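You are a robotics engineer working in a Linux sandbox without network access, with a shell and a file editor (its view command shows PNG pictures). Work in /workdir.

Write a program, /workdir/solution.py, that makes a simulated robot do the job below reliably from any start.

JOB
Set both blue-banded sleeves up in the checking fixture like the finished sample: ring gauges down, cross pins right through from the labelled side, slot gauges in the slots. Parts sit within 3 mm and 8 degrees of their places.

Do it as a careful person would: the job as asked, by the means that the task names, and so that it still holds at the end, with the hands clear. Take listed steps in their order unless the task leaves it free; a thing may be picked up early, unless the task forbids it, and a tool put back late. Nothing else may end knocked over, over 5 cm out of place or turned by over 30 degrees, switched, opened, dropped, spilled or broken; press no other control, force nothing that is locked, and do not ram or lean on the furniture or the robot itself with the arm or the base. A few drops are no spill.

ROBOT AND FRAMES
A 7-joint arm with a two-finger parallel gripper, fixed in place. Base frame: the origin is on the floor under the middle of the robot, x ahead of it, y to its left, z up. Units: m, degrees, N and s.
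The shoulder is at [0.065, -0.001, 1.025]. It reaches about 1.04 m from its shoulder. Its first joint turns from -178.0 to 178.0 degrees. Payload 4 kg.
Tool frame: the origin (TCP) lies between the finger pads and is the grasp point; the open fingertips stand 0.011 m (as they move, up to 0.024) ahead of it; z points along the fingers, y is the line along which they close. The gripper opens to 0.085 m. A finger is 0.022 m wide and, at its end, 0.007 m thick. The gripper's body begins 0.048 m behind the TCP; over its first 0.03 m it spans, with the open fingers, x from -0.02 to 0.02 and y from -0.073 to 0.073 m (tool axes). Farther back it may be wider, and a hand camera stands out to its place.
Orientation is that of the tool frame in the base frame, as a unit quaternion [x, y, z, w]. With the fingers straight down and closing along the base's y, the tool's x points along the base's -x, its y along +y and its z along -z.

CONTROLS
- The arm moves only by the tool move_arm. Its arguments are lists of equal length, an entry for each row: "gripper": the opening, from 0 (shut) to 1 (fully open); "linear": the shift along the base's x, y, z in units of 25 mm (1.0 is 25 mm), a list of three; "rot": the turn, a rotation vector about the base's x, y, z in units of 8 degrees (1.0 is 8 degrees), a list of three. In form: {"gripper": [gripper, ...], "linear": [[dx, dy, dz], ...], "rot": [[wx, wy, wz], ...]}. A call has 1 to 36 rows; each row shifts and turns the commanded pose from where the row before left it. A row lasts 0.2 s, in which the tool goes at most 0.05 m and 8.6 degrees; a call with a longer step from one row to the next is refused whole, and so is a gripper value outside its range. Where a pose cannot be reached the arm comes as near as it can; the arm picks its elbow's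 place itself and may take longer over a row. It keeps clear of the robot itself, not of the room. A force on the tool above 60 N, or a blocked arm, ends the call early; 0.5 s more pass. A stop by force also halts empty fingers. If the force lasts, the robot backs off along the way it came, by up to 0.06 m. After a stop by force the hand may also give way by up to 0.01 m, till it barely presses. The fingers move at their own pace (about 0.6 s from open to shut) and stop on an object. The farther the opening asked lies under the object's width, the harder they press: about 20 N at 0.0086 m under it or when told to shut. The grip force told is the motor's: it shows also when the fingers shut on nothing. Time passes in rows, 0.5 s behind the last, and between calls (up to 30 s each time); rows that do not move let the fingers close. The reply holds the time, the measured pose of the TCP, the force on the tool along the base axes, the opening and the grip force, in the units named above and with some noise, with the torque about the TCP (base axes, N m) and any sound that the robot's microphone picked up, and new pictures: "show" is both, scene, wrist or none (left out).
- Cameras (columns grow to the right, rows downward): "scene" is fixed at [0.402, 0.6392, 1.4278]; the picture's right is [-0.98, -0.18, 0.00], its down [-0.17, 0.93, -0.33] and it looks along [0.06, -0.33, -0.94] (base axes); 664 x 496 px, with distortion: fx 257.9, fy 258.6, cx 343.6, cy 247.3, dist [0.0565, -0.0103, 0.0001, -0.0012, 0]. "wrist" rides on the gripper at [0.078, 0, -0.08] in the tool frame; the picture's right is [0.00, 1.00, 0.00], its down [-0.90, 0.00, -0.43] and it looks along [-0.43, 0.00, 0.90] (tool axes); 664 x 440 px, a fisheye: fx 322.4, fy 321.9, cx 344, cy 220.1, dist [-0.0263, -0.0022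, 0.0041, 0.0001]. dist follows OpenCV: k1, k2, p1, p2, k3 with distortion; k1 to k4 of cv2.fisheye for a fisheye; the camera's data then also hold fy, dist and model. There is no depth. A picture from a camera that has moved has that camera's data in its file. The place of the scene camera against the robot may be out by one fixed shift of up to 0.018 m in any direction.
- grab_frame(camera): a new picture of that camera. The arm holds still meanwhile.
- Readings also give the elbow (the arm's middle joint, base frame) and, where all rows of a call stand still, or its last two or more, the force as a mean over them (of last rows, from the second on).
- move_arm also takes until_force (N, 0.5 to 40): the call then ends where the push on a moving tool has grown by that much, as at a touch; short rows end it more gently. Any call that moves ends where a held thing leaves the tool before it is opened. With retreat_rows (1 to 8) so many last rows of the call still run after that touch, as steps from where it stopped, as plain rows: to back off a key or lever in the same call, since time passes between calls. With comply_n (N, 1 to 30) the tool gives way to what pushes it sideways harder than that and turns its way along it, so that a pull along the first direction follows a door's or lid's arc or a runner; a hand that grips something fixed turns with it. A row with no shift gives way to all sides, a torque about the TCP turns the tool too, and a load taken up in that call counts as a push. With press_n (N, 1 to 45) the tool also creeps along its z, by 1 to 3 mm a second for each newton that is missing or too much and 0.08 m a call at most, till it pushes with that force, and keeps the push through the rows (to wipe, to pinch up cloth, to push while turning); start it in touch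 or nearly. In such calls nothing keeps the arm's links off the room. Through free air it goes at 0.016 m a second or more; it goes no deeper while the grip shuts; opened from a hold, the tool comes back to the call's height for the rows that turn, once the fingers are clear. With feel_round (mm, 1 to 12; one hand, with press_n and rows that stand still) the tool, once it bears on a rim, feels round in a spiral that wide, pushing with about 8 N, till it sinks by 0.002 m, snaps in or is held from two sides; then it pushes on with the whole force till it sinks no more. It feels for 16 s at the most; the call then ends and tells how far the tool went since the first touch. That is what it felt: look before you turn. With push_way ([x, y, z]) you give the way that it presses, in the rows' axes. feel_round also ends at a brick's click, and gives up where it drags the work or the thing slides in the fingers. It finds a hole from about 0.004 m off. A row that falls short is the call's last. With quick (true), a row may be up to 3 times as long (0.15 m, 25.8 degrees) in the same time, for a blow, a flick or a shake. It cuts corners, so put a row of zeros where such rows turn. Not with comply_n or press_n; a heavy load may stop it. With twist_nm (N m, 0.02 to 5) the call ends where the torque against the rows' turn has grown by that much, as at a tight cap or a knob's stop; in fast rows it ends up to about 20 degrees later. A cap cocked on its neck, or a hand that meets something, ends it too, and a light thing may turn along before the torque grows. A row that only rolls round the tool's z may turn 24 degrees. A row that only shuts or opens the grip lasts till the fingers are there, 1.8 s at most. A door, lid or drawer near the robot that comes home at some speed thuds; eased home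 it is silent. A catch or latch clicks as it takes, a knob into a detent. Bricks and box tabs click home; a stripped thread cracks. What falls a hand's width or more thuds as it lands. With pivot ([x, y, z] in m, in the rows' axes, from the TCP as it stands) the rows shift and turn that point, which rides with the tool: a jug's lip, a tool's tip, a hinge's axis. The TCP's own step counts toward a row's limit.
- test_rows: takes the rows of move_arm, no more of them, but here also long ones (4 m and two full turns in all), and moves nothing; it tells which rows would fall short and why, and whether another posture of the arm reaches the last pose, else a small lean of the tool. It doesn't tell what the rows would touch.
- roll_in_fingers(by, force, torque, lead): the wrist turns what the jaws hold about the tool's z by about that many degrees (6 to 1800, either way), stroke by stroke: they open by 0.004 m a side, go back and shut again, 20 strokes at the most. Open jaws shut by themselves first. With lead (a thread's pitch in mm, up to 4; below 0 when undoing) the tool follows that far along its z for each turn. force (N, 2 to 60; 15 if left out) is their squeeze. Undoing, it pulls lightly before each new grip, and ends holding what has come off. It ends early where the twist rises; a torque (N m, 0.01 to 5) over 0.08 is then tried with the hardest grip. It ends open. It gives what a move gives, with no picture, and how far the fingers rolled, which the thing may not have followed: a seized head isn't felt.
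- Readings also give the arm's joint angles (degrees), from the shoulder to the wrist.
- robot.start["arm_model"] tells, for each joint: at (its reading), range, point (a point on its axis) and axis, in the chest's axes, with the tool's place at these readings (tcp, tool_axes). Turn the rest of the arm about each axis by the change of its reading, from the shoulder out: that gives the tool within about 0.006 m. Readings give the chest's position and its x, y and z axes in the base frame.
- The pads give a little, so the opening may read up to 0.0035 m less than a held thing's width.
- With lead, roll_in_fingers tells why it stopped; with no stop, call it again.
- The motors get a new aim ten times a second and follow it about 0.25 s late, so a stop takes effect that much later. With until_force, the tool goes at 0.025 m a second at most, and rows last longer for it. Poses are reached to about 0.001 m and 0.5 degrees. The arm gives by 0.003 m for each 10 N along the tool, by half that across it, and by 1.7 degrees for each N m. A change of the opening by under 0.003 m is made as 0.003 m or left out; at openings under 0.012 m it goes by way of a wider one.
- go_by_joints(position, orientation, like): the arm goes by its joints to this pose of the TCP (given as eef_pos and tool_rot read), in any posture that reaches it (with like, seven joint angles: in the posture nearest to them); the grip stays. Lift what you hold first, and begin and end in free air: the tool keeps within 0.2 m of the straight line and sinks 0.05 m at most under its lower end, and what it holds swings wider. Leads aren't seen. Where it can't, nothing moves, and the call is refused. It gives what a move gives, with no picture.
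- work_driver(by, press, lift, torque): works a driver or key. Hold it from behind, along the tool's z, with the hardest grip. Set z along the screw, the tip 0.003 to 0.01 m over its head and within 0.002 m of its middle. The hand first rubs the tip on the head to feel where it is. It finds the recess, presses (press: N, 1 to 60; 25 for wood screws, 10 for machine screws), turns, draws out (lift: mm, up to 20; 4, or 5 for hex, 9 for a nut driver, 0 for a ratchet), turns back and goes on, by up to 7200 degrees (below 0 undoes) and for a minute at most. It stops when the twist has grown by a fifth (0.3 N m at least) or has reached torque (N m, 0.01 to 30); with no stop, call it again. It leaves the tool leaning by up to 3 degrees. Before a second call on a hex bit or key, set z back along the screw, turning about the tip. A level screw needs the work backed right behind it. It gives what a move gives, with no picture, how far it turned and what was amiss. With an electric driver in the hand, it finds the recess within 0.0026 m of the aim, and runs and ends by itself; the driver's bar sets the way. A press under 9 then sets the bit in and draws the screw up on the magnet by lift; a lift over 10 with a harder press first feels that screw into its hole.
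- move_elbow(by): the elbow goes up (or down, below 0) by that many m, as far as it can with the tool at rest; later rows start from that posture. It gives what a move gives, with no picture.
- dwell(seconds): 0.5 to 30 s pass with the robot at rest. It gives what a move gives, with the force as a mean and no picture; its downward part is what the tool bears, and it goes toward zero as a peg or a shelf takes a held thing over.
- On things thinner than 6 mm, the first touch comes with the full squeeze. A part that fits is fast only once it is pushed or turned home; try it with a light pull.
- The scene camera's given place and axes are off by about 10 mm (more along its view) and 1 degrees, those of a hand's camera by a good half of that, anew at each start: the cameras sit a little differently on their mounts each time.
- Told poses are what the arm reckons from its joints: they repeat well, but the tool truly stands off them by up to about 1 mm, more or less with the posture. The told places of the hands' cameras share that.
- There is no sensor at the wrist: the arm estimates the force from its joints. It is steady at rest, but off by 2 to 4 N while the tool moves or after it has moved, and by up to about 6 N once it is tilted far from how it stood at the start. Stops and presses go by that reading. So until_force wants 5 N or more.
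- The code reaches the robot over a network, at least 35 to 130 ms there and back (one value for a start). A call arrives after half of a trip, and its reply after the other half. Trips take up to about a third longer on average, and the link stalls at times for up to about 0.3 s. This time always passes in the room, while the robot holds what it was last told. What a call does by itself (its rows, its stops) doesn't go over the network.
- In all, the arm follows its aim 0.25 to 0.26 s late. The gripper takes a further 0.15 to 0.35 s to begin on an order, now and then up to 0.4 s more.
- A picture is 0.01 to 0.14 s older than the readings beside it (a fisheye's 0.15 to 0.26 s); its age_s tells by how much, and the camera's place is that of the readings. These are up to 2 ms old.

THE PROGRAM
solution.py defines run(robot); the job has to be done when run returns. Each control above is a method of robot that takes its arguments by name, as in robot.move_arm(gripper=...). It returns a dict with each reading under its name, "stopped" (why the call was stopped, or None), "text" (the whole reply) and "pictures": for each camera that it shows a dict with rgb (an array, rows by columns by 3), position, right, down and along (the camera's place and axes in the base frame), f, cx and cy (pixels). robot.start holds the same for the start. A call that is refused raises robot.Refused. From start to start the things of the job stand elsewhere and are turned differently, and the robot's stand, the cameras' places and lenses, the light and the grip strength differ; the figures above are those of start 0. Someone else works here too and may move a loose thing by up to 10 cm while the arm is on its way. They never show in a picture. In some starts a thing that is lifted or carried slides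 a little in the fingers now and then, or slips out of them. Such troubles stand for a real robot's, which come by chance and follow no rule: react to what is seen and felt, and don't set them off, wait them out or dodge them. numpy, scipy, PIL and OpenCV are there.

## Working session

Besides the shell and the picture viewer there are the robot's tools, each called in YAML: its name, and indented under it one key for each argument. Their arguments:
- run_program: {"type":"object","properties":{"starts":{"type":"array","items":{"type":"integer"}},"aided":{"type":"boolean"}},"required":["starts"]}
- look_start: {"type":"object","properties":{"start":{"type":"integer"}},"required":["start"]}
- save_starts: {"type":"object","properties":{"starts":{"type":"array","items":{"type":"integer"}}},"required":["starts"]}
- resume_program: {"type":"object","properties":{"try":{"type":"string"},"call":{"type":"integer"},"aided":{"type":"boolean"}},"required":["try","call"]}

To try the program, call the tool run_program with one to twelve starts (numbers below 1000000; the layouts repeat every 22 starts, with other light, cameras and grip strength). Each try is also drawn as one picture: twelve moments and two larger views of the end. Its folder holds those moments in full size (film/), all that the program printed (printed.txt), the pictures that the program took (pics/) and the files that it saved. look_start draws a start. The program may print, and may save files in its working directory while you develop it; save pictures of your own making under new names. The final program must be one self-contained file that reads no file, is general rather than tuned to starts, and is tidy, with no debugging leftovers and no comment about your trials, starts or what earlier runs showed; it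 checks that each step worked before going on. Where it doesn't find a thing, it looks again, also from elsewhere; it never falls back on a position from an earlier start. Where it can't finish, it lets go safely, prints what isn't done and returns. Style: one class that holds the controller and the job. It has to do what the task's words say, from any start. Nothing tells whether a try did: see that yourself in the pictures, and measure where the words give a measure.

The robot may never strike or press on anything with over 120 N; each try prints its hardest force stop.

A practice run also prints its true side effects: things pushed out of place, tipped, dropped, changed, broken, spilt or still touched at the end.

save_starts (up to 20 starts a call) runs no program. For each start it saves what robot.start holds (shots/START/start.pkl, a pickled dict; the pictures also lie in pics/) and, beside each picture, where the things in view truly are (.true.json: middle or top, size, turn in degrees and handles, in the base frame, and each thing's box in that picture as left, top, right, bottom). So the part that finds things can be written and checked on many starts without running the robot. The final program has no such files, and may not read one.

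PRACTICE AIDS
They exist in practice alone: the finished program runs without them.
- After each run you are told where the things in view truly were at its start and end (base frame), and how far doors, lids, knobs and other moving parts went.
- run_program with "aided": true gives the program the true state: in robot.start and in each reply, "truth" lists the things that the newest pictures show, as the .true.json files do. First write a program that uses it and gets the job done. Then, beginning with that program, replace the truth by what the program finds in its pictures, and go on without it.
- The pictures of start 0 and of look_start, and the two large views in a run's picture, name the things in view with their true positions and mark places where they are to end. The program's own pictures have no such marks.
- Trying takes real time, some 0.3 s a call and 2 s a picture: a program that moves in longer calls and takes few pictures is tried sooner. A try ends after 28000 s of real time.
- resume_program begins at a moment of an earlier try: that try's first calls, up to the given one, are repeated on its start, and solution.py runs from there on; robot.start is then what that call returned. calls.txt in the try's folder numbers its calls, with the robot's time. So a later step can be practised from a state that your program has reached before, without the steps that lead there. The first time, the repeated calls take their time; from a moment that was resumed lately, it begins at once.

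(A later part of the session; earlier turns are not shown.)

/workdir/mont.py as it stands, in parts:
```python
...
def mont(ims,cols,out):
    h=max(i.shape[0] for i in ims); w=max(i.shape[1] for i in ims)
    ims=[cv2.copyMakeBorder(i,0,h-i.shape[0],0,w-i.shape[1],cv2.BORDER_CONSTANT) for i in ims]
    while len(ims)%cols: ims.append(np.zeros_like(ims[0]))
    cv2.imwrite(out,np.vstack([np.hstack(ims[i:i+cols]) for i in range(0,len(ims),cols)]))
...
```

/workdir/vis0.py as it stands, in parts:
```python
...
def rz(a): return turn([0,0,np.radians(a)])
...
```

run_program:
  starts: [0,2,3,4,5,6,7,8,9,10,11,15]
  aided: true

```text
start 0: the program ran to its end; ended at 44 s after 21 calls; force stops 0; side effects: none; picture: runs/005_start0/film.png
truly, at the start (base frame, m): ring gauge middle [0.498, 0.533, 0.744], turned -131.0 degrees; blue-banded sleeve middle [0.593, 0.659, 0.764], turned 119.0 degrees; cross pin middle [0.437, 0.398, 0.743], turned 143.0 degrees; slot gauge middle [0.413, 0.577, 0.75], turned 73.0 degrees; ring gauge middle [0.736, 0.265, 0.744], turned -157.0 degrees; blue-banded sleeve middle [0.446, 0.023, 0.764], turned 140.0 degrees; cross pin middle [0.468, 0.28, 0.743], turned 12.0 degrees; slot gauge middle [0.501, 0.119, 0.75], turned -57.0 degrees
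truly, at the end (base frame, m): ring gauge middle [0.498, 0.533, 0.744], turned -131.0 degrees; blue-banded sleeve middle [0.593, 0.659, 0.764], turned 119.0 degrees; cross pin middle [0.437, 0.398, 0.743], turned 143.0 degrees; slot gauge middle [0.413, 0.577, 0.75], turned 73.0 degrees; ring gauge middle [0.736, 0.265, 0.744], turned -157.0 degrees; blue-banded sleeve middle [0.446, 0.023, 0.764], turned 140.0 degrees; cross pin middle [0.468, 0.28, 0.743], turned 12.0 degrees; slot gauge middle [0.501, 0.119, 0.75], turned -57.0 degrees; checking fixture middle [0.55, 0.37, 0.768], turned -90.0 degrees; bore plug middle [0.715, 0.185, 0.753], turned -180.0 degrees; bore plug middle [0.695, 0.15, 0.753], turned -180.0 degrees; pulse button middle [0.805, 0.242, 0.81], slid to -0.0 (shut 0.0, open 0.004); demagnetiser power switch middle [0.88, 0.242, 0.816], turned to 0.0 degrees (shut 0.0, open 60.0); glued sample middle [0.561, 0.74, 0.784], turned -90.0 degrees; rusty blank middle [0.95, 0.51, 0.765], turned -180.0 degrees; vice jaw middle [0.79, 0.722, 0.784], slid to 0.0 (shut 0.0, open 0.036)
truly, parts that move: comparator head slides from 0 (shut) to 42 (open) mm: 0.3 at the start, 0.3 to 0.3 on the way, 0.3 at the end; parts scale tare button slides from 0 (shut) to 2 (open) mm: -0 at the start, -0 to -0 on the way, -0 at the end; pulse button slides from 0 (shut) to 4 (open) mm: -0 at the start, -0 to -0 on the way, -0 at the end; demagnetiser power switch turns from 0 (shut) to 60 (open) degrees: 0 at the start, 0 to 0 on the way, 0 at the end; vice jaw slides from 0 (shut) to 36 (open) mm: 0 at the start, 0 to 0 on the way, 0 at the end
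jgo [ -5.   5.  -0. 110.  -0.  45.   0.] 4.416797342506847e-08 [-3.3, 5.3, 2.0, 109.8, -0.2, 44.9, 0.6] 6.1
fix_0.0_55_0.26 [ 0.1 -0.1  0.3] [-0.26 -0.03  0.25] [105.4, 50.1, 52.4, 118.4, 70.8, 15.1, -140.0] [  71.   39.    0.  117.   92.   51. -151.] [1.4, 2.3, -2.8]
fix_0.0_5_0.2 [ 0.5  0.2 -0.2] [0.   0.07 0.  ] [28.4, 49.3, -21.2, 67.4, 21.6, 63.3, -51.6] [ 39.  47.   0.  68.   4.  61. -40.] [1.0, 0.7, -0.8]
fix_70.0_0_0.22 [ 0.1 -0.2 -0.5] [ 0.13 -0.19 -0.2 ] [23.3, 56.1, -38.0, 55.5, 31.8, 76.9, 15.2] [38. 51.  0. 56.  0. 73. 32.] [0.5, -0.6, -1.4]
fix_0.0_25_0.22 [-0.   0.9  0. ] [0.11 0.04 0.02] [43.8, 36.9, -7.7, 92.9, 38.0, 39.7, -76.6] [ 49.  36.   0.  93.  31.  38. -72.] [0.8, 1.1, -3.2]
fix_-70.0_0_0.22 [ 0.  -0.1  0.1] [-0.13 -0.19 -0.05] [33.8, 48.4, -3.8, 61.8, 3.2, 69.8, -107.4] [  35.   48.    0.   62.    0.   70. -105.] [1.6, 0.2, -1.3]

start 2: the program ran to its end; ended at 42 s after 21 calls; force stops 0; side effects: none; picture: runs/005_start2/film.png
truly, at the start (base frame, m): ring gauge middle [0.616, 0.464, 0.744], turned -17.0 degrees; blue-banded sleeve middle [0.515, 0.639, 0.764], turned 15.0 degrees; cross pin middle [0.379, 0.543, 0.743], turned 113.0 degrees; slot gauge middle [0.367, 0.662, 0.75], turned -50.0 degrees; ring gauge middle [0.569, 0.263, 0.744], turned -50.0 degrees; blue-banded sleeve middle [0.529, 0.053, 0.764], turned 64.0 degrees; cross pin middle [0.326, 0.369, 0.743], turned 161.0 degrees; slot gauge middle [0.427, 0.093, 0.75], turned -45.0 degrees; checking fixture middle [0.45, 0.37, 0.768], turned -90.0 degrees
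truly, at the end (base frame, m): ring gauge middle [0.616, 0.464, 0.744], turned -17.0 degrees; blue-banded sleeve middle [0.515, 0.639, 0.764], turned 15.0 degrees; cross pin middle [0.379, 0.543, 0.743], turned 113.0 degrees; slot gauge middle [0.367, 0.662, 0.75], turned -50.0 degrees; ring gauge middle [0.569, 0.263, 0.744], turned -50.0 degrees; blue-banded sleeve middle [0.529, 0.053, 0.764], turned 64.0 degrees; cross pin middle [0.326, 0.369, 0.743], turned 161.0 degrees; slot gauge middle [0.427, 0.093, 0.75], turned -45.0 degrees; checking fixture middle [0.45, 0.37, 0.768], turned -90.0 degrees; bore plug middle [0.615, 0.185, 0.753], turned 180.0 degrees; bore plug middle [0.595, 0.15, 0.753], turned 180.0 degrees; pulse button middle [0.705, 0.242, 0.81], slid to -0.0 (shut 0.0, open 0.004); demagnetiser power switch middle [0.78, 0.242, 0.816], turned to 0.0 degrees (shut 0.0, open 60.0); glued sample middle [0.461, 0.74, 0.784], turned -90.0 degrees; rusty blank middle [0.85, 0.51, 0.765], turned 180.0 degrees; vice jaw middle [0.69, 0.722, 0.784], slid to 0.0 (shut 0.0, open 0.036)
truly, parts that move: comparator head slides from 0 (shut) to 42 (open) mm: 0.3 at the start, 0.3 to 0.3 on the way, 0.3 at the end; comparator power button slides from 0 (shut) to 4 (open) mm: -0 at the start, -0 to -0 on the way, -0 at the end; comparator zero button slides from 0 (shut) to 4 (open) mm: -0 at the start, -0 to -0 on the way, -0 at the end; parts scale tare button slides from 0 (shut) to 2 (open) mm: -0 at the start, -0 to -0 on the way, -0 at the end; pulse button slides from 0 (shut) to 4 (open) mm: -0 at the start, -0 to -0 on the way, -0 at the end; demagnetiser power switch turns from 0 (shut) to 60 (open) degrees: 0 at the start, 0 to 0 on the way, 0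 at the end; vice jaw slides from 0 (shut) to 36 (open) mm: 0 at the start, 0 to 0 on the way, 0 at the end
jgo [ -5.   5.  -0. 110.  -0.  45.   0.] 4.529772598437176e-08 [-2.4, 5.3, 3.0, 109.7, -0.4, 45.0, 0.7] 6.8
fix_0.0_55_0.26 [-0.5  0.6  0.1] [-0.1  -0.54 -0.05] [111.0, 42.8, 36.0, 121.9, 67.9, 34.4, -146.2] [  85.   38.    0.  121.   80.   56. -155.] [2.0, 0.6, 0.4]
fix_0.0_5_0.2 [ 0.6 -0.5  0.3] [-0.11  0.19 -0.  ] [33.4, 40.1, -20.2, 85.8, 20.5, 54.5, -60.5] [ 46.  38.   0.  87.   5.  52. -48.] [-0.4, 0.4, -1.0]
fix_70.0_0_0.22 [ 0.4  0.3 -0.8] [-0.04  0.25 -0.11] [23.7, 47.5, -40.0, 75.7, 30.6, 67.8, 4.0] [44. 41. -0. 77.  0. 62. 26.] [-0.9, -1.4, 0.5]
fix_0.0_25_0.22 [-0.1 -0.2  0.5] [-0.05 -0.29  0.22] [55.5, 30.5, -4.7, 105.2, 41.0, 38.2, -90.5] [ 59.  30.   0. 105.  37.  37. -87.] [0.5, 1.0, 0.3]
fix_-70.0_0_0.22 [-0.4  0.6  0.8] [ 0.38  0.15 -0.05] [39.3, 38.3, -3.9, 82.2, 2.4, 59.5, -113.5] [  42.   38.   -0.   82.    0.   60. -112.] [-0.9, 0.3, -0.6]

start 3: the program ran to its end; ended at 44 s after 21 calls; force stops 0; side effects: none; picture: runs/005_start3/film.png
truly, at the start (base frame, m): ring gauge middle [0.466, 0.553, 0.744], turned 39.0 degrees; blue-banded sleeve middle [0.318, 0.611, 0.764], turned 38.0 degrees; cross pin middle [0.475, 0.325, 0.743], turned 162.0 degrees; slot gauge middle [0.315, 0.474, 0.75], turned -78.0 degrees; ring gauge middle [0.663, 0.324, 0.744], turned -51.0 degrees; blue-banded sleeve middle [0.77, 0.229, 0.764], turned 64.0 degrees; cross pin middle [0.596, 0.255, 0.743], turned -19.0 degrees; slot gauge middle [0.676, 0.239, 0.75], turned -46.0 degrees; checking fixture middle [0.551, 0.439, 0.768], turned -45.0 degrees; bore plug middle [0.81, 0.386, 0.753], turned -135.0 degrees; bore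 plug middle [0.799, 0.424, 0.753], turned -135.0 degrees
truly, at the end (base frame, m): ring gauge middle [0.466, 0.553, 0.744], turned 39.0 degrees; blue-banded sleeve middle [0.318, 0.611, 0.764], turned 38.0 degrees; cross pin middle [0.475, 0.325, 0.743], turned 162.0 degrees; slot gauge middle [0.315, 0.474, 0.75], turned -78.0 degrees; ring gauge middle [0.663, 0.324, 0.744], turned -51.0 degrees; blue-banded sleeve middle [0.77, 0.229, 0.764], turned 64.0 degrees; cross pin middle [0.596, 0.255, 0.743], turned -19.0 degrees; slot gauge middle [0.676, 0.239, 0.75], turned -46.0 degrees; checking fixture middle [0.551, 0.439, 0.768], turned -45.0 degrees; bore plug middle [0.799, 0.424, 0.753], turned -135.0 degrees; bore plug middle [0.81, 0.386, 0.753], turned -135.0 degrees; pulse button middle [0.822, 0.528, 0.81], slid to -0.0 (shut 0.0, open 0.004); demagnetiser power switch middle [0.875, 0.581, 0.816], turned to 0.0 degrees (shut 0.0, open 60.0); glued sample middle [0.297, 0.708, 0.784], turned -45.0 degrees; rusty blank middle [0.735, 0.82, 0.765], turned -135.0 degrees; vice jaw middle [0.472, 0.857, 0.784], slid to 0.0 (shut 0.0, open 0.036)
truly, parts that move: pulse button slides from 0 (shut) to 4 (open) mm: -0 at the start, -0 to -0 on the way, -0 at the end; demagnetiser power switch turns from 0 (shut) to 60 (open) degrees: 0 at the start, 0 to 0 on the way, 0 at the end; vice jaw slides from 0 (shut) to 36 (open) mm: 0 at the start, 0 to 0 on the way, 0 at the end
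jgo [ -5.   5.  -0. 110.  -0.  45.   0.] 4.398237190934542e-08 [-5.5, 5.4, -0.3, 109.6, 0.1, 45.1, 0.1] 7.8
fix_45.0_55_0.26 [-0.4  0.8  0.3] [ 0.3  -0.17 -0.1 ] [43.6, 34.9, 7.6, 134.8, 12.2, -45.6, -8.0] [ 38.  35.  -0. 134.   9. -44.  -2.] [-0.7, 1.2, -0.6]
fix_45.0_5_0.2 [-0.4  0.1 -0.4] [ 0.08  0.2  -0.03] [37.4, 53.1, -9.8, 56.4, 8.2, 66.1, -1.0] [42. 53.  0. 57. -0. 66.  4.] [-0.4, -0.8, -0.6]
fix_115.0_0_0.22 [-0.2 -0.7  0.1] [ 0.01 -0.41  0.07] [35.9, 58.8, -23.0, 43.2, 20.1, 80.4, 63.4] [43. 57.  0. 43. -0. 80. 72.] [0.4, 1.9, 1.5]
fix_45.0_25_0.22 [-0.5  0.3  0.6] [-0.11 -0.07  0.17] [36.1, 36.9, -7.0, 92.7, 5.6, 25.8, -0.2] [41. 37. -0. 93. -4. 26.  8.] [0.1, 2.0, -0.9]
fix_-25.0_0_0.22 [-0.6 -0.8 -1.2] [ 0.09 -0.14  0.04] [44.6, 57.4, 12.9, 43.3, -10.9, 80.0, -60.5] [ 40.  58.   0.  42.  -0.  80. -65.] [0.2, 0.7, -1.0]

start 4: the program ran to its end; ended at 45 s after 21 calls; force stops 0; side effects: none; picture: runs/005_start4/film.png
truly, at the start (base frame, m): ring gauge middle [0.435, 0.306, 0.744], turned -41.0 degrees; blue-banded sleeve middle [0.488, 0.483, 0.764], turned -82.0 degrees; cross pin middle [0.507, 0.197, 0.743], turned -27.0 degrees; slot gauge middle [0.343, 0.36, 0.75], turned -86.0 degrees; ring gauge middle [0.774, 0.134, 0.744], turned -21.0 degrees; blue-banded sleeve middle [0.867, -0.028, 0.764], turned -107.0 degrees; cross pin middle [0.617, 0.054, 0.743], turned -145.0 degrees; slot gauge middle [0.768, -0.088, 0.75], turned 133.0 degrees; checking fixture middle [0.622, 0.226, 0.768], turned -45.0 degrees
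truly, at the end (base frame, m): ring gauge middle [0.435, 0.306, 0.744], turned -41.0 degrees; blue-banded sleeve middle [0.488, 0.483, 0.764], turned -82.0 degrees; cross pin middle [0.507, 0.197, 0.743], turned -27.0 degrees; slot gauge middle [0.343, 0.36, 0.75], turned -86.0 degrees; ring gauge middle [0.774, 0.134, 0.744], turned -21.0 degrees; blue-banded sleeve middle [0.867, -0.028, 0.764], turned -107.0 degrees; cross pin middle [0.617, 0.054, 0.743], turned -145.0 degrees; slot gauge middle [0.768, -0.088, 0.75], turned 133.0 degrees; checking fixture middle [0.622, 0.226, 0.768], turned -45.0 degrees; bore plug middle [0.87, 0.212, 0.753], turned -135.0 degrees; bore plug middle [0.88, 0.173, 0.753], turned -135.0 degrees; pulse button middle [0.893, 0.316, 0.81], slid to -0.0 (shut 0.0, open 0.004); demagnetiser power switch middle [0.946, 0.369, 0.816], turned to 0.0 degrees (shut 0.0, open 60.0); glued sample middle [0.368, 0.496, 0.784], turned -45.0 degrees; rusty blank middle [0.806, 0.608, 0.765], turned -135.0 degrees; vice jaw middle [0.543, 0.645, 0.784], slid to 0.0 (shut 0.0, open 0.036)
truly, parts that move: pulse button slides from 0 (shut) to 4 (open) mm: -0 at the start, -0 to -0 on the way, -0 at the end; demagnetiser power switch turns from 0 (shut) to 60 (open) degrees: 0 at the start, 0 to 0 on the way, 0 at the end; vice jaw slides from 0 (shut) to 36 (open) mm: 0 at the start, 0 to 0 on the way, 0 at the end
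jgo [ -5.   5.  -0. 110.  -0.  45.   0.] 4.420210937934077e-08 [-1.0, 5.2, 4.9, 109.9, -1.2, 44.9, 1.3] 8.5
fix_45.0_55_0.26 [-0.4  0.2 -0. ] [ 0.1   0.03 -0.15] [-45.8, 54.7, -60.2, 131.5, 1.2, -21.6, 59.1] [  -6.   35.   -0.  133. -121.   48.  167.] [0.3, 3.4, 0.9]
fix_45.0_5_0.2 [ 0.1 -0.1  0.7] [ 0.23  0.13 -0.02] [17.8, 45.7, -5.5, 71.4, 2.0, 58.4, 22.5] [21. 45. -0. 71. -2. 59. 25.] [-0.4, 1.1, 1.0]
fix_115.0_0_0.22 [-0.3 -0.4 -0.5] [ 0.17 -0.38  0.07] [13.6, 49.3, -21.3, 63.4, 17.1, 69.7, 81.2] [23. 48.  0. 63.  0. 69. 92.] [-1.1, -0.2, 0.1]
fix_45.0_25_0.22 [-0.7 -0.2  0.1] [0.1  0.01 0.21] [2.7, 34.2, -16.1, 100.0, -8.5, 25.4, 37.8] [ 14.  33.  -0. 100. -28.  28.  54.] [1.2, 1.4, -0.1]
fix_-25.0_0_0.22 [ 0.4  0.8 -0.4] [-0.02 -0.11 -0.07] [28.9, 50.0, 18.7, 59.9, -14.9, 72.1, -37.1] [ 21.  49.   0.  59.   0.  71. -46.] [-1.6, 1.0, 1.0]

start 5: the program ran to its end; ended at 43 s after 21 calls; force stops 0; side effects: none; picture: runs/005_start5/film.png
truly, at the start (base frame, m): ring gauge middle [0.426, 0.585, 0.744], turned -158.0 degrees; blue-banded sleeve middle [0.353, 0.635, 0.764], turned -126.0 degrees; cross pin middle [0.411, 0.481, 0.743], turned 46.0 degrees; slot gauge middle [0.383, 0.427, 0.75], turned 67.0 degrees; ring gauge middle [0.758, 0.325, 0.744], turned 55.0 degrees; blue-banded sleeve middle [0.633, 0.273, 0.764], turned -127.0 degrees; cross pin middle [0.513, 0.328, 0.743], turned -42.0 degrees; slot gauge middle [0.578, 0.245, 0.75], turned 47.0 degrees; checking fixture middle [0.551, 0.439, 0.768], turned -45.0 degrees
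truly, at the end (base frame, m): ring gauge middle [0.426, 0.585, 0.744], turned -158.0 degrees; blue-banded sleeve middle [0.353, 0.635, 0.764], turned -126.0 degrees; cross pin middle [0.411, 0.481, 0.743], turned 46.0 degrees; slot gauge middle [0.383, 0.427, 0.75], turned 67.0 degrees; ring gauge middle [0.758, 0.325, 0.744], turned 55.0 degrees; blue-banded sleeve middle [0.633, 0.273, 0.764], turned -127.0 degrees; cross pin middle [0.513, 0.328, 0.743], turned -42.0 degrees; slot gauge middle [0.578, 0.245, 0.75], turned 47.0 degrees; checking fixture middle [0.551, 0.439, 0.768], turned -45.0 degrees; bore plug middle [0.799, 0.424, 0.753], turned -135.0 degrees; bore plug middle [0.81, 0.386, 0.753], turned -135.0 degrees; pulse button middle [0.822, 0.528, 0.81], slid to -0.0 (shut 0.0, open 0.004); demagnetiser power switch middle [0.875, 0.581, 0.816], turned to 0.0 degrees (shut 0.0, open 60.0); glued sample middle [0.297, 0.708, 0.784], turned -45.0 degrees; rusty blank middle [0.735, 0.82, 0.765], turned -135.0 degrees; vice jaw middle [0.472, 0.857, 0.784], slid to 0.0 (shut 0.0, open 0.036)
truly, parts that move: pulse button slides from 0 (shut) to 4 (open) mm: -0 at the start, -0 to -0 on the way, -0 at the end; demagnetiser power switch turns from 0 (shut) to 60 (open) degrees: 0 at the start, 0 to 0 on the way, 0 at the end; vice jaw slides from 0 (shut) to 36 (open) mm: 0 at the start, 0 to 0 on the way, 0 at the end
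jgo [ -5.   5.  -0. 110.  -0.  45.   0.] 4.39270122765932e-08 [-9.8, 5.6, -5.1, 109.4, 0.9, 45.2, -0.8] 8.1
fix_45.0_55_0.26 [-0.2  0.3  0.2] [ 0.1   0.03 -0.15] [43.1, 34.7, 7.0, 134.7, 12.0, -45.1, -7.6] [ 38.  35.  -0. 134.   9. -44.  -2.] [-2.2, 2.1, 2.7]
fix_45.0_5_0.2 [-0.  -0.3  0.4] [ 0.02  0.05 -0.18] [37.4, 53.1, -10.0, 56.3, 8.5, 66.2, -1.3] [42. 53.  0. 57. -0. 66.  4.] [-2.0, -0.1, 1.2]
fix_115.0_0_0.22 [ 0.  -0.2 -0.5] [0.03 0.25 0.16] [35.9, 59.5, -23.4, 41.9, 20.1, 81.5, 63.9] [43. 57.  0. 43.  0. 80. 72.] [1.1, -0.4, -0.1]
fix_45.0_25_0.22 [-0.2  0.5 -0.2] [ 0.   -0.27  0.04] [36.3, 36.9, -7.0, 92.9, 6.1, 25.4, -0.9] [41. 37. -0. 93. -4. 26.  8.] [-0.5, 0.7, 1.7]
fix_-25.0_0_0.22 [ 0.1 -0.3 -0.3] [-0.15  0.39  0.18] [44.2, 58.1, 12.5, 41.6, -10.9, 81.5, -60.7] [ 40.  58.   0.  42.   0.  80. -65.] [1.0, -0.2, 0.5]

start 6: the program ran to its end; ended at 43 s after 21 calls; force stops 0; side effects: none; picture: runs/005_start6/film.png
truly, at the start (base frame, m): ring gauge middle [0.489, 0.372, 0.744], turned -65.0 degrees; blue-banded sleeve middle [0.422, 0.492, 0.764], turned -32.0 degrees; cross pin middle [0.461, 0.218, 0.743], turned -87.0 degrees; slot gauge middle [0.368, 0.348, 0.75], turned 167.0 degrees; ring gauge middle [0.727, 0.262, 0.744], turned 87.0 degrees; blue-banded sleeve middle [0.876, 0.033, 0.764], turned 0.0 degrees; cross pin middle [0.596, 0.113, 0.743], turned 87.0 degrees; slot gauge middle [0.702, 0.07, 0.75], turned -9.0 degrees; checking fixture middle [0.587, 0.262, 0.768], turned -45.0 degrees
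truly, at the end (base frame, m): ring gauge middle [0.489, 0.372, 0.744], turned -65.0 degrees; blue-banded sleeve middle [0.422, 0.492, 0.764], turned -32.0 degrees; cross pin middle [0.461, 0.218, 0.743], turned -87.0 degrees; slot gauge middle [0.368, 0.348, 0.75], turned 167.0 degrees; ring gauge middle [0.727, 0.262, 0.744], turned 87.0 degrees; blue-banded sleeve middle [0.876, 0.033, 0.764], turned 0.0 degrees; cross pin middle [0.596, 0.113, 0.743], turned 87.0 degrees; slot gauge middle [0.702, 0.07, 0.75], turned -9.0 degrees; checking fixture middle [0.587, 0.262, 0.768], turned -45.0 degrees; bore plug middle [0.834, 0.248, 0.753], turned -135.0 degrees; bore plug middle [0.845, 0.209, 0.753], turned -135.0 degrees; pulse button middle [0.858, 0.352, 0.81], slid to -0.0 (shut 0.0, open 0.004); demagnetiser power switch middle [0.911, 0.405, 0.816], turned to 0.0 degrees (shut 0.0, open 60.0); glued sample middle [0.333, 0.531, 0.784], turned -45.0 degrees; rusty blank middle [0.771, 0.644, 0.765], turned -135.0 degrees; vice jaw middle [0.508, 0.68, 0.784], slid to 0.0 (shut 0.0, open 0.036)
truly, parts that move: pulse button slides from 0 (shut) to 4 (open) mm: -0 at the start, -0 to -0 on the way, -0 at the end; demagnetiser power switch turns from 0 (shut) to 60 (open) degrees: 0 at the start, 0 to 0 on the way, 0 at the end; vice jaw slides from 0 (shut) to 36 (open) mm: 0 at the start, 0 to 0 on the way, 0 at the end
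jgo [ -5.   5.  -0. 110.  -0.  45.   0.] 4.368048288236216e-08 [-10.4, 5.5, -6.0, 109.7, 1.4, 44.7, -1.2] 8.6
fix_45.0_55_0.26 [ 0.1 -0.9  0.3] [ 0.12 -0.02  0.13] [-36.7, 49.3, -54.2, 137.9, 7.0, -31.4, 46.5] [  1.  34.  -0. 139.  48. -50.  -6.] [-1.2, 0.0, -0.7]
fix_45.0_5_0.2 [-0.8  0.3  0. ] [0.08 0.19 0.08] [25.2, 43.3, -0.3, 76.0, -1.9, 56.2, 20.7] [25. 43. -0. 76. -2. 56. 21.] [-0.6, 0.7, -0.3]
fix_115.0_0_0.22 [0.4 0.4 0.2] [ 0.16  0.04 -0.25] [19.6, 47.0, -17.1, 67.0, 13.3, 67.9, 78.2] [28. 46.  0. 68. -0. 67. 87.] [-2.1, -0.8, -1.5]
fix_45.0_25_0.22 [ 0.4 -0.1  0.6] [-0.12  0.19  0.27] [11.6, 31.4, -11.0, 104.2, -11.9, 22.8, 35.4] [ 19.  31.  -0. 105. -27.  24.  48.] [-1.7, 0.5, -1.0]
fix_-25.0_0_0.22 [-0.7  0.2 -1.1] [-0.45  0.1   0.18] [35.7, 47.8, 22.0, 65.4, -16.8, 70.0, -39.3] [ 25.  47.   0.  65.  -0.  68. -50.] [-3.2, -2.0, 0.2]

start 7: the program ran to its end; ended at 44 s after 21 calls; force stops 0; side effects: none; picture: runs/005_start7/film.png
truly, at the start (base frame, m): ring gauge middle [0.643, 0.441, 0.744], turned -12.0 degrees; blue-banded sleeve middle [0.338, 0.418, 0.764], turned -153.0 degrees; cross pin middle [0.407, 0.271, 0.743], turned -32.0 degrees; slot gauge middle [0.429, 0.384, 0.75], turned -178.0 degrees; ring gauge middle [0.715, 0.257, 0.744], turned 133.0 degrees; blue-banded sleeve middle [0.819, 0.047, 0.764], turned -107.0 degrees; cross pin middle [0.577, 0.108, 0.743], turned 147.0 degrees; slot gauge middle [0.711, 0.145, 0.75], turned -167.0 degrees; glued sample middle [0.333, 0.531, 0.784], turned -45.0 degrees
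truly, at the end (base frame, m): ring gauge middle [0.643, 0.441, 0.744], turned -12.0 degrees; blue-banded sleeve middle [0.338, 0.418, 0.764], turned -153.0 degrees; cross pin middle [0.407, 0.271, 0.743], turned -32.0 degrees; slot gauge middle [0.429, 0.384, 0.75], turned -178.0 degrees; ring gauge middle [0.715, 0.257, 0.744], turned 133.0 degrees; blue-banded sleeve middle [0.819, 0.047, 0.764], turned -107.0 degrees; cross pin middle [0.577, 0.108, 0.743], turned 147.0 degrees; slot gauge middle [0.711, 0.145, 0.75], turned -167.0 degrees; checking fixture middle [0.587, 0.262, 0.768], turned -45.0 degrees; bore plug middle [0.834, 0.247, 0.753], turned -135.0 degrees; bore plug middle [0.845, 0.209, 0.753], turned -135.0 degrees; pulse button middle [0.858, 0.351, 0.81], slid to -0.0 (shut 0.0, open 0.004); glued sample middle [0.333, 0.531, 0.784], turned -45.0 degrees; rusty blank middle [0.771, 0.643, 0.765], turned -135.0 degrees; vice jaw middle [0.508, 0.68, 0.784], slid to 0.0 (shut 0.0, open 0.036)
truly, parts that move: pulse button slides from 0 (shut) to 4 (open) mm: -0 at the start, -0 to -0 on the way, -0 at the end; demagnetiser power switch turns from 0 (shut) to 60 (open) degrees: 0 at the start, 0 to 0 on the way, 0 at the end; vice jaw slides from 0 (shut) to 36 (open) mm: 0 at the start, 0 to 0 on the way, 0 at the end
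jgo [ -5.   5.  -0. 110.  -0.  45.   0.] 4.4496290191547247e-08 [-1.5, 5.3, 4.4, 109.7, -1.3, 45.2, 1.7] 6.3
fix_45.0_55_0.26 [-0.2  1.1  0.6] [-0.13  0.04  0.01] [-36.3, 49.1, -54.6, 138.0, 5.3, -31.6, 47.6] [  1.  34.  -0. 139.  48. -50.  -6.] [-0.3, -1.1, 3.6]
fix_45.0_5_0.2 [ 0.4 -0.  -0.4] [ 0.25 -0.24  0.22] [25.6, 43.1, 0.5, 76.6, -2.6, 55.4, 21.3] [25. 43. -0. 76. -2. 56. 21.] [-1.6, -0.9, -0.1]
fix_115.0_0_0.22 [-0.3 -0.4 -0.2] [-0.32 -0.07 -0.19] [20.2, 46.8, -16.1, 67.2, 12.9, 67.8, 78.4] [28. 46.  0. 68.  0. 67. 87.] [-0.9, -1.6, 0.8]
fix_45.0_25_0.22 [-0.6 -0.5  0.7] [ 0.11 -0.23  0.07] [11.8, 31.0, -10.7, 105.0, -13.2, 21.9, 36.5] [ 19.  31.  -0. 105. -27.  24.  48.] [0.5, 1.3, 2.4]
fix_-25.0_0_0.22 [-0.7  0.  -0.8] [-0.05 -0.22 -0.07] [35.9, 47.6, 22.7, 66.1, -17.7, 69.4, -38.9] [ 25.  47.   0.  65.   0.  68. -50.] [-2.1, -1.2, 1.6]

start 8: the program ran to its end; ended at 43 s after 21 calls; force stops 0; side effects: none; picture: runs/005_start8/film.png
truly, at the start (base frame, m): ring gauge middle [0.484, 0.543, 0.744], turned -9.0 degrees; blue-banded sleeve middle [0.352, 0.512, 0.764], turned 44.0 degrees; cross pin middle [0.505, 0.342, 0.743], turned 72.0 degrees; slot gauge middle [0.392, 0.394, 0.75], turned 108.0 degrees; ring gauge middle [0.695, 0.29, 0.744], turned -35.0 degrees; blue-banded sleeve middle [0.859, 0.193, 0.764], turned -122.0 degrees; cross pin middle [0.586, 0.252, 0.743], turned 168.0 degrees; slot gauge middle [0.801, 0.153, 0.75], turned -14.0 degrees; glued sample middle [0.333, 0.672, 0.784], turned -45.0 degrees
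truly, at the end (base frame, m): ring gauge middle [0.484, 0.543, 0.744], turned -9.0 degrees; blue-banded sleeve middle [0.352, 0.512, 0.764], turned 44.0 degrees; cross pin middle [0.505, 0.342, 0.743], turned 72.0 degrees; slot gauge middle [0.392, 0.394, 0.75], turned 108.0 degrees; ring gauge middle [0.695, 0.29, 0.744], turned -35.0 degrees; blue-banded sleeve middle [0.859, 0.193, 0.764], turned -122.0 degrees; cross pin middle [0.586, 0.252, 0.743], turned 168.0 degrees; checking fixture middle [0.587, 0.403, 0.768], turned -45.0 degrees; bore plug middle [0.834, 0.389, 0.753], turned -135.0 degrees; bore plug middle [0.845, 0.35, 0.753], turned -135.0 degrees; pulse button middle [0.858, 0.493, 0.81], slid to -0.0 (shut 0.0, open 0.004); glued sample middle [0.333, 0.672, 0.784], turned -45.0 degrees; rusty blank middle [0.771, 0.785, 0.765], turned -135.0 degrees; vice jaw middle [0.508, 0.822, 0.784], slid to 0.0 (shut 0.0, open 0.036)
truly, parts that move: pulse button slides from 0 (shut) to 4 (open) mm: -0 at the start, -0 to -0 on the way, -0 at the end; demagnetiser power switch turns from 0 (shut) to 60 (open) degrees: 0 at the start, 0 to 0 on the way, 0 at the end; vice jaw slides from 0 (shut) to 36 (open) mm: 0 at the start, 0 to 0 on the way, 0 at the end
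jgo [ -5.   5.  -0. 110.  -0.  45.   0.] 4.4279230864698835e-08 [0.4, 5.2, 6.6, 109.8, -1.8, 45.1, 2.2] 5.5
fix_45.0_55_0.26 [ 0.1  0.8 -0. ] [-0.16 -0.03  0.14] [18.2, 36.2, -13.6, 132.0, 12.5, -40.7, 6.4] [ 28.  35.  -0. 133.  20. -43.  -5.] [-2.8, 1.8, -1.0]
fix_45.0_5_0.2 [-0.5 -1.1  0.7] [ 0.01 -0.21 -0.15] [33.9, 53.3, -7.5, 55.5, 6.1, 66.4, 4.6] [37. 53.  0. 55. -1. 67.  8.] [-0.7, 0.2, -1.5]
fix_115.0_0_0.22 [-0.2  0.7 -0.8] [-0.22 -0.13 -0.09] [32.8, 59.7, -20.5, 40.7, 18.1, 81.7, 68.7] [39. 58.  0. 41. -0. 81. 76.] [-0.9, -1.0, -0.2]
fix_45.0_25_0.22 [-0.2 -1.8  0.9] [ 0.08 -0.24  0.17] [29.7, 37.4, -7.9, 91.8, 1.2, 26.2, 9.4] [ 35.  37.  -0.  92. -10.  27.  18.] [-0.5, 0.4, -0.5]
fix_-25.0_0_0.22 [-0.9  1.4 -0.6] [-0.02 -0.11  0.04] [40.6, 58.9, 14.7, 40.2, -12.7, 81.9, -56.1] [ 36.  59.   0.  40.  -0.  82. -61.] [0.0, -0.4, 0.8]

start 9: the program ran to its end; ended at 49 s after 22 calls; force stops 0; side effects: none; picture: runs/005_start9/film.png
truly, at the start (base frame, m): ring gauge middle [0.529, 0.421, 0.744], turned 166.0 degrees; blue-banded sleeve middle [0.344, 0.326, 0.764], turned 73.0 degrees; cross pin middle [0.406, 0.273, 0.743], turned 115.0 degrees; slot gauge middle [0.442, 0.386, 0.75], turned -170.0 degrees; ring gauge middle [0.763, 0.266, 0.744], turned -130.0 degrees; blue-banded sleeve middle [0.777, 0.036, 0.764], turned 141.0 degrees; cross pin middle [0.673, 0.066, 0.743], turned -95.0 degrees; slot gauge middle [0.726, 0.0, 0.75], turned -127.0 degrees; checking fixture middle [0.622, 0.226, 0.768], turned -45.0 degrees
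truly, at the end (base frame, m): ring gauge middle [0.529, 0.421, 0.744], turned 166.0 degrees; blue-banded sleeve middle [0.344, 0.326, 0.764], turned 73.0 degrees; cross pin middle [0.406, 0.273, 0.743], turned 115.0 degrees; slot gauge middle [0.442, 0.386, 0.75], turned -170.0 degrees; ring gauge middle [0.763, 0.266, 0.744], turned -130.0 degrees; blue-banded sleeve middle [0.777, 0.036, 0.764], turned 141.0 degrees; cross pin middle [0.673, 0.066, 0.743], turned -95.0 degrees; slot gauge middle [0.726, 0.0, 0.75], turned -127.0 degrees; checking fixture middle [0.622, 0.226, 0.768], turned -45.0 degrees; bore plug middle [0.87, 0.212, 0.753], turned -135.0 degrees; bore plug middle [0.88, 0.173, 0.753], turned -135.0 degrees; pulse button middle [0.893, 0.316, 0.81], slid to -0.0 (shut 0.0, open 0.004); demagnetiser power switch middle [0.946, 0.369, 0.816], turned to 0.0 degrees (shut 0.0, open 60.0); glued sample middle [0.368, 0.496, 0.784], turned -45.0 degrees; rusty blank middle [0.806, 0.608, 0.765], turned -135.0 degrees; vice jaw middle [0.543, 0.645, 0.784], slid to 0.0 (shut 0.0, open 0.036)
truly, parts that move: pulse button slides from 0 (shut) to 4 (open) mm: -0 at the start, -0 to -0 on the way, -0 at the end; demagnetiser power switch turns from 0 (shut) to 60 (open) degrees: 0 at the start, 0 to 0 on the way, 0 at the end; vice jaw slides from 0 (shut) to 36 (open) mm: 0 at the start, 0 to 0 on the way, 0 at the end
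jgo [ -5.   5.  -0. 110.  -0.  45.   0.] 4.4060376657355224e-08 [-8.3, 5.4, -3.5, 109.6, 0.8, 44.9, -0.7] 8.2
fix_45.0_55_0.26 [-0.1  0.5  0.7] [ 0.08 -0.04 -0.02] [-48.5, 60.0, -67.1, 131.4, -17.3, -23.0, 79.9] [  -6.   35.   -0.  133. -121.   48.  167.] [0.7, 1.7, 2.4]
fix_45.0_5_0.2 [ 0.1  0.1 -0.2] [-0.2  -0.05  0.21] [24.3, 45.5, 6.8, 71.6, -7.9, 58.9, 29.4] [21. 45. -0. 71. -2. 59. 25.] [-0.3, 1.7, 0.2]
fix_115.0_0_0.22 [ 0.4  0.1 -0.2] [-0.04  0.16 -0.35] [18.9, 48.5, -9.7, 62.4, 7.7, 69.9, 86.6] [23. 48.  0. 63.  0. 69. 92.] [1.9, 1.3, 0.9]
fix_45.0_25_0.22 [ 0.6 -0.5  0. ] [-0.23 -0.13  0.25] [10.0, 33.1, -5.4, 100.1, -21.2, 26.7, 48.6] [ 14.  33.  -0. 100. -28.  28.  54.] [1.5, 1.5, 1.5]
fix_-25.0_0_0.22 [-0.9 -0.1  0. ] [-0.22  0.05 -0.07] [33.2, 51.1, 28.9, 60.3, -22.9, 73.8, -32.4] [ 21.  49.   0.  59.   0.  71. -46.] [0.7, 0.6, 1.7]

start 10: the program ran to its end; ended at 43 s after 21 calls; force stops 0; side effects: none; picture: runs/005_start10/film.png
truly, at the start (base frame, m): ring gauge middle [0.556, 0.447, 0.744], turned 0.0 degrees; blue-banded sleeve middle [0.398, 0.688, 0.764], turned 134.0 degrees; cross pin middle [0.305, 0.524, 0.743], turned 130.0 degrees; slot gauge middle [0.436, 0.612, 0.75], turned 125.0 degrees; ring gauge middle [0.49, 0.338, 0.744], turned -133.0 degrees; blue-banded sleeve middle [0.312, 0.237, 0.764], turned -138.0 degrees; cross pin middle [0.264, 0.356, 0.743], turned 106.0 degrees; slot gauge middle [0.402, 0.133, 0.75], turned 178.0 degrees; setting master middle [0.56, -0.04, 0.765], turned 180.0 degrees; comparator head middle [0.763, 0.1, 0.922], slid to 0.0003 (shut 0.0, open 0.042); bore plug middle [0.545, 0.2, 0.753], turned 180.0 degrees; bore plug middle [0.565, 0.235, 0.753], turned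 180.0 degrees; comparator power button middle [0.742, -0.006, 0.79], slid to -0.0 (shut 0.0, open 0.004); comparator zero button middle [0.742, -0.062, 0.79], slid to -0.0 (shut 0.0, open 0.004); pulse button middle [0.655, 0.292, 0.81], slid to -0.0 (shut 0.0, open 0.004); demagnetiser power switch middle [0.73, 0.292, 0.816], turned to 0.0 degrees (shut 0.0, open 60.0)
truly, at the end (base frame, m): ring gauge middle [0.556, 0.447, 0.744], turned 0.0 degrees; blue-banded sleeve middle [0.398, 0.688, 0.764], turned 134.0 degrees; cross pin middle [0.305, 0.524, 0.743], turned 130.0 degrees; slot gauge middle [0.436, 0.612, 0.75], turned 125.0 degrees; ring gauge middle [0.49, 0.338, 0.744], turned -133.0 degrees; blue-banded sleeve middle [0.312, 0.237, 0.764], turned -138.0 degrees; cross pin middle [0.264, 0.356, 0.743], turned 106.0 degrees; slot gauge middle [0.402, 0.133, 0.75], turned 178.0 degrees; checking fixture middle [0.4, 0.42, 0.768], turned -90.0 degrees; bore plug middle [0.565, 0.235, 0.753], turned 180.0 degrees; bore plug middle [0.545, 0.2, 0.753], turned 180.0 degrees; pulse button middle [0.655, 0.292, 0.81], slid to -0.0 (shut 0.0, open 0.004); demagnetiser power switch middle [0.73, 0.292, 0.816], turned to 0.0 degrees (shut 0.0, open 60.0); glued sample middle [0.411, 0.79, 0.784], turned -90.0 degrees; rusty blank middle [0.8, 0.56, 0.765], turned 180.0 degrees; vice jaw middle [0.64, 0.772, 0.784], slid to 0.0 (shut 0.0, open 0.036)
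truly, parts that move: comparator head slides from 0 (shut) to 42 (open) mm: 0.3 at the start, 0.3 to 0.3 on the way, 0.3 at the end; comparator power button slides from 0 (shut) to 4 (open) mm: -0 at the start, -0 to -0 on the way, -0 at the end; comparator zero button slides from 0 (shut) to 4 (open) mm: -0 at the start, -0 to -0 on the way, -0 at the end; pulse button slides from 0 (shut) to 4 (open) mm: -0 at the start, -0 to -0 on the way, -0 at the end; demagnetiser power switch turns from 0 (shut) to 60 (open) degrees: 0 at the start, 0 to 0 on the way, 0 at the end; parts scale tare button slides from 0 (shut) to 2 (open) mm: -0 at the start, -0 to -0 on the way, -0 at the end; vice jaw slides from 0 (shut) to 36 (open) mm: 0 at the start, 0 to 0 on the way, 0 at the end
jgo [ -5.   5.  -0. 110.  -0.  45.   0.] 4.56846971773548e-08 [-9.8, 5.4, -5.2, 109.7, 1.1, 44.7, -0.9] 8.0
fix_0.0_55_0.26 [-1.   0.   0.2] [0.1  0.08 0.05] [111.7, 43.4, 27.6, 112.4, 57.1, 44.9, -138.6] [  93.   41.    0.  112.   70.   61. -148.] [-2.8, -4.5, 0.0]
fix_0.0_5_0.2 [ 0.7 -0.4  0.4] [ 0.1  -0.27  0.35] [42.0, 40.3, -19.1, 85.2, 20.4, 54.8, -67.8] [ 53.  39.   0.  85.   5.  53. -56.] [0.5, -2.5, 1.1]
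fix_70.0_0_0.22 [-1.1  0.2 -0.2] [-0.12 -0.23 -0.11] [32.5, 46.8, -37.5, 75.5, 29.1, 67.1, -2.5] [51. 41. -0. 76. -0. 62. 19.] [-1.0, 0.2, -0.7]
fix_0.0_25_0.22 [ 0.2  0.3 -0.4] [ 0.27 -0.07 -0.17] [63.9, 32.8, -5.1, 100.9, 39.4, 43.4, -96.7] [ 67.  33.   0. 101.  36.  42. -93.] [-1.4, -4.1, 1.2]
fix_-70.0_0_0.22 [ 0.4 -0.2 -0.3] [ 0.09 -0.07  0.36] [47.1, 38.4, -3.7, 82.1, 2.6, 59.4, -121.0] [  49.   38.   -0.   82.   -0.   60. -119.] [-1.5, -2.6, 0.2]

start 11: the program ran to its end; ended at 44 s after 21 calls; force stops 0; side effects: none; picture: runs/005_start11/film.png
truly, at the start (base frame, m): ring gauge middle [0.695, 0.373, 0.744], turned -147.0 degrees; blue-banded sleeve middle [0.431, 0.35, 0.764], turned 0.0 degrees; cross pin middle [0.409, 0.165, 0.743], turned 52.0 degrees; slot gauge middle [0.34, 0.271, 0.75], turned -118.0 degrees; ring gauge middle [0.748, 0.06, 0.744], turned -134.0 degrees; blue-banded sleeve middle [0.84, 0.05, 0.764], turned 37.0 degrees; cross pin middle [0.639, 0.013, 0.743], turned 135.0 degrees; slot gauge middle [0.725, -0.045, 0.75], turned 131.0 degrees; checking fixture middle [0.622, 0.156, 0.768], turned -45.0 degrees; glued sample middle [0.368, 0.425, 0.784], turned -45.0 degrees
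truly, at the end (base frame, m): ring gauge middle [0.695, 0.373, 0.744], turned -147.0 degrees; blue-banded sleeve middle [0.431, 0.35, 0.764], turned 0.0 degrees; cross pin middle [0.409, 0.165, 0.743], turned 52.0 degrees; slot gauge middle [0.34, 0.271, 0.75], turned -118.0 degrees; ring gauge middle [0.748, 0.06, 0.744], turned -134.0 degrees; blue-banded sleeve middle [0.84, 0.05, 0.764], turned 37.0 degrees; cross pin middle [0.639, 0.013, 0.743], turned 135.0 degrees; slot gauge middle [0.725, -0.045, 0.75], turned 131.0 degrees; checking fixture middle [0.622, 0.156, 0.768], turned -45.0 degrees; bore plug middle [0.87, 0.142, 0.753], turned -135.0 degrees; bore plug middle [0.88, 0.103, 0.753], turned -135.0 degrees; pulse button middle [0.893, 0.246, 0.81], slid to -0.0 (shut 0.0, open 0.004); demagnetiser power switch middle [0.946, 0.299, 0.816], turned to 0.0 degrees (shut 0.0, open 60.0); glued sample middle [0.368, 0.425, 0.784], turned -45.0 degrees; rusty blank middle [0.806, 0.538, 0.765], turned -135.0 degrees; vice jaw middle [0.543, 0.574, 0.784], slid to 0.0 (shut 0.0, open 0.036)
truly, parts that move: vice jaw slides from 0 (shut) to 36 (open) mm: 0 at the start, 0 to 0 on the way, 0 at the end; vice crank turns from 0 (shut) to 3240 (open) degrees: 0 at the start, 0 to 0 on the way, 0 at the end; pulse button slides from 0 (shut) to 4 (open) mm: -0 at the start, -0 to -0 on the way, -0 at the end; demagnetiser power switch turns from 0 (shut) to 60 (open) degrees: 0 at the start, 0 to 0 on the way, 0 at the end
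jgo [ -5.   5.  -0. 110.  -0.  45.   0.] 4.470866463645534e-08 [-6.9, 5.4, -1.8, 109.5, 0.1, 45.2, 0.1] 7.8
fix_45.0_55_0.26 [-0.4  0.8 -0.3] [-0.25 -0.07  0.09] [-60.4, 60.2, -66.6, 128.9, -13.8, -11.0, 84.2] [ -18.   36.   -0.  130. -107.   50.  163.] [-0.6, -1.2, -1.1]
fix_45.0_5_0.2 [-0.2 -0.7 -0.4] [ 0.13  0.1  -0.18] [13.0, 43.0, -1.6, 76.9, -1.8, 55.9, 31.6] [14. 43. -0. 77. -3. 56. 33.] [-0.9, -2.1, 0.9]
fix_115.0_0_0.22 [ 0.4 -0.  -0.2] [0. 0. 0.] [7.9, 46.0, -18.2, 69.3, 14.1, 66.7, 88.5] [17. 44.  0. 70. -0. 66. 98.] [-0.6, -0.2, -0.3]
fix_45.0_25_0.22 [ 0.  -0.6  0.6] [-0.2  -0.09 -0.  ] [-5.9, 32.9, -15.8, 102.1, -15.1, 27.0, 51.5] [  5.  32.  -0. 103. -33.  30.  67.] [0.3, 0.4, 0.2]
fix_-25.0_0_0.22 [ 0.2  0.3 -0.9] [-0.05 -0.22  0.18] [24.7, 47.1, 21.5, 66.7, -16.7, 68.8, -28.5] [ 14.  46.   0.  66.  -0.  68. -39.] [-0.4, 0.2, 0.0]

start 15: the program ran to its end; ended at 33 s after 19 calls; force stops 0; side effects: none; picture: runs/005_start15/film.png
truly, at the start (base frame, m): ring gauge middle [0.127, 0.689, 0.744], turned -176.0 degrees; blue-banded sleeve middle [-0.006, 0.427, 0.764], turned -18.0 degrees; cross pin middle [0.118, 0.517, 0.743], turned 79.0 degrees; slot gauge middle [0.015, 0.357, 0.75], turned 36.0 degrees; ring gauge middle [0.47, 0.497, 0.744], turned -29.0 degrees; blue-banded sleeve middle [0.497, 0.413, 0.764], turned -99.0 degrees; cross pin middle [0.439, 0.401, 0.743], turned 166.0 degrees; slot gauge middle [0.561, 0.398, 0.75], turned 117.0 degrees; glued sample middle [-0.09, 0.511, 0.784], turned 0.0 degrees
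truly, at the end (base frame, m): ring gauge middle [0.127, 0.689, 0.744], turned -176.0 degrees; blue-banded sleeve middle [-0.006, 0.427, 0.764], turned -18.0 degrees; cross pin middle [0.118, 0.517, 0.743], turned 79.0 degrees; slot gauge middle [0.015, 0.357, 0.75], turned 36.0 degrees; ring gauge middle [0.47, 0.497, 0.744], turned -29.0 degrees; blue-banded sleeve middle [0.497, 0.413, 0.764], turned -99.0 degrees; cross pin middle [0.439, 0.401, 0.743], turned 166.0 degrees; slot gauge middle [0.561, 0.398, 0.75], turned 117.0 degrees; checking fixture middle [0.28, 0.5, 0.768], turned 0.0 degrees; bore plug middle [0.465, 0.665, 0.753], turned -90.0 degrees; bore plug middle [0.5, 0.645, 0.753], turned -90.0 degrees; pulse button middle [0.408, 0.755, 0.81], slid to -0.0 (shut 0.0, open 0.004); demagnetiser power switch middle [0.408, 0.83, 0.816], turned to 0.0 degrees (shut 0.0, open 60.0); glued sample middle [-0.09, 0.511, 0.784], turned 0.0 degrees; rusty blank middle [0.14, 0.9, 0.765], turned -90.0 degrees; vice jaw middle [-0.072, 0.74, 0.784], slid to 0.0 (shut 0.0, open 0.036)
truly, parts that move: vice jaw slides from 0 (shut) to 36 (open) mm: 0 at the start, 0 to 0 on the way, 0 at the end; vice crank turns from 0 (shut) to 3240 (open) degrees: 0 at the start, 0 to 0 on the way, 0 at the end; pulse button slides from 0 (shut) to 4 (open) mm: -0 at the start, -0 to -0 on the way, -0 at the end; demagnetiser power switch turns from 0 (shut) to 60 (open) degrees: 0 at the start, 0 to 0 on the way, 0 at the end
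jgo [ -5.   5.  -0. 110.  -0.  45.   0.] 4.542447508476586e-08 [-0.1, 5.3, 5.7, 109.6, -1.0, 45.2, 1.1] 4.3
fix_90.0_55_0.26 unreachable
fix_90.0_5_0.2 [-1.6 -0.   0.3] [ 0.27 -0.08  0.08] [46.8, 42.5, -31.7, 85.5, 24.0, 53.7, 6.0] [65. 38. -0. 86. -3. 51. 27.] [-1.2, -0.1, -0.2]
fix_160.0_0_0.22 [-0.   0.2 -0.2] [ 0.09 -0.13 -0.04] [43.5, 49.2, -48.3, 77.8, 37.4, 69.2, 65.0] [68. 40. -0. 79. -0. 61. 92.] [0.9, -0.8, -0.3]
fix_90.0_25_0.22 [ 0.5 -0.6  0. ] [-0.27  0.2   0.21] [30.0, 33.1, -37.8, 110.1, 19.1, 21.8, 14.5] [ 56.  27.  -0. 111. -35.  24.  64.] [0.6, 0.3, -2.1]
fix_20.0_0_0.22 [-0.2  0.3 -0.3] [ 0.15 -0.21  0.04] [61.1, 41.7, -7.0, 75.9, 5.3, 62.6, -48.8] [ 65.  41.  -0.  76.  -0.  63. -45.] [-0.3, -1.2, -1.3]
```

```bash
cd /workdir
cat > t7.py <<'EOF'
from vis0 import *; import pickle,glob,json; from mont import *
ims=[]
for s,k in [(0,1),(6,2),(9,1),(15,3),(10,2),(8,2)]:
    L=pickle.load(open(f'runs/005_start{s}/log.pkl','rb')); ims.append(L[k][1]['pictures']['wrist']['rgb'][:,:,::-1].copy())
mont(ims,3,'v/a.png')
rows={}
for f in sorted(glob.glob('runs/005_start*/log.pkl')):
    T=pickle.load(open(f,'rb'))[-1][1]; fx=[t for t in T if t['name']=='checking fixture'][0]
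    for t in T: rows.setdefault(t['name'],set()).add(tuple((rz(-fx['yaw'])@(np.array(t['centre'])-fx['centre'])*1000)[:2].round(-1).astype(int).tolist()))
for k,v in rows.items(): print(k,sorted(v))
EOF
python3 t7.py
```

```text
ring gauge [(-200, 70), (-190, -80), (-190, 10), (-170, 30), (-160, -50), (-150, 10), (-150, 190), (-140, 20), (-100, 210), (-90, 170), (-30, 160), (70, 130), (80, 90), (90, 90), (100, 100), (100, 190), (110, 120), (160, 0), (160, 20), (170, 40), (190, 0), (230, 70)]
blue-banded sleeve [(-290, -70), (-290, -40), (-290, 40), (-280, 0), (-280, 50), (-280, 90), (-270, -130), (-270, 0), (-270, 70), (-240, -90), (180, -90), (180, -60), (220, -90), (230, 80), (240, -20), (300, 10), (320, 10), (320, 80), (340, 40), (350, -100), (350, -10), (370, 40)]
cross pin [(-190, -120), (-170, -70), (-160, -140), (-160, 20), (-130, -120), (-130, -70), (-100, -100), (-60, -120), (-60, -100), (-30, -110), (-10, -100), (0, -120), (30, -130), (50, -110), (60, -140), (90, -80), (100, -120), (110, -110), (110, -100), (110, -90), (120, -130), (150, -80), (160, -100)]
slot gauge [(-290, -100), (-290, -80), (-280, -120), (-260, -140), (-240, -10), (-220, -90), (-210, -140), (-200, -30), (-190, -140), (-190, 40), (-130, -140), (-110, -130), (160, -120), (170, 0), (210, -70), (220, -50), (230, -90), (230, -50), (250, -50), (280, -100), (280, -20), (290, 0), (330, -120), (330, -30)]
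setting master [(460, 160)]
bore plug [(180, 160), (180, 170), (190, 160), (190, 170), (220, 140), (220, 150)]
comparator head [(320, 360)]
parts scale tare button [(700, 150)]
checking fixture [(0, 0)]
pulse button [(130, 250), (130, 260)]
glued sample [(-370, 10)]
demagnetiser power switch [(130, 330)]
vice jaw [(-350, 240)]
rusty blank [(-140, 400)]
comparator zero button [(480, 340)]
comparator power button [(430, 340)]
parts scale [(640, 230), (640, 240)]
vice crank [(-500, 240)]
```

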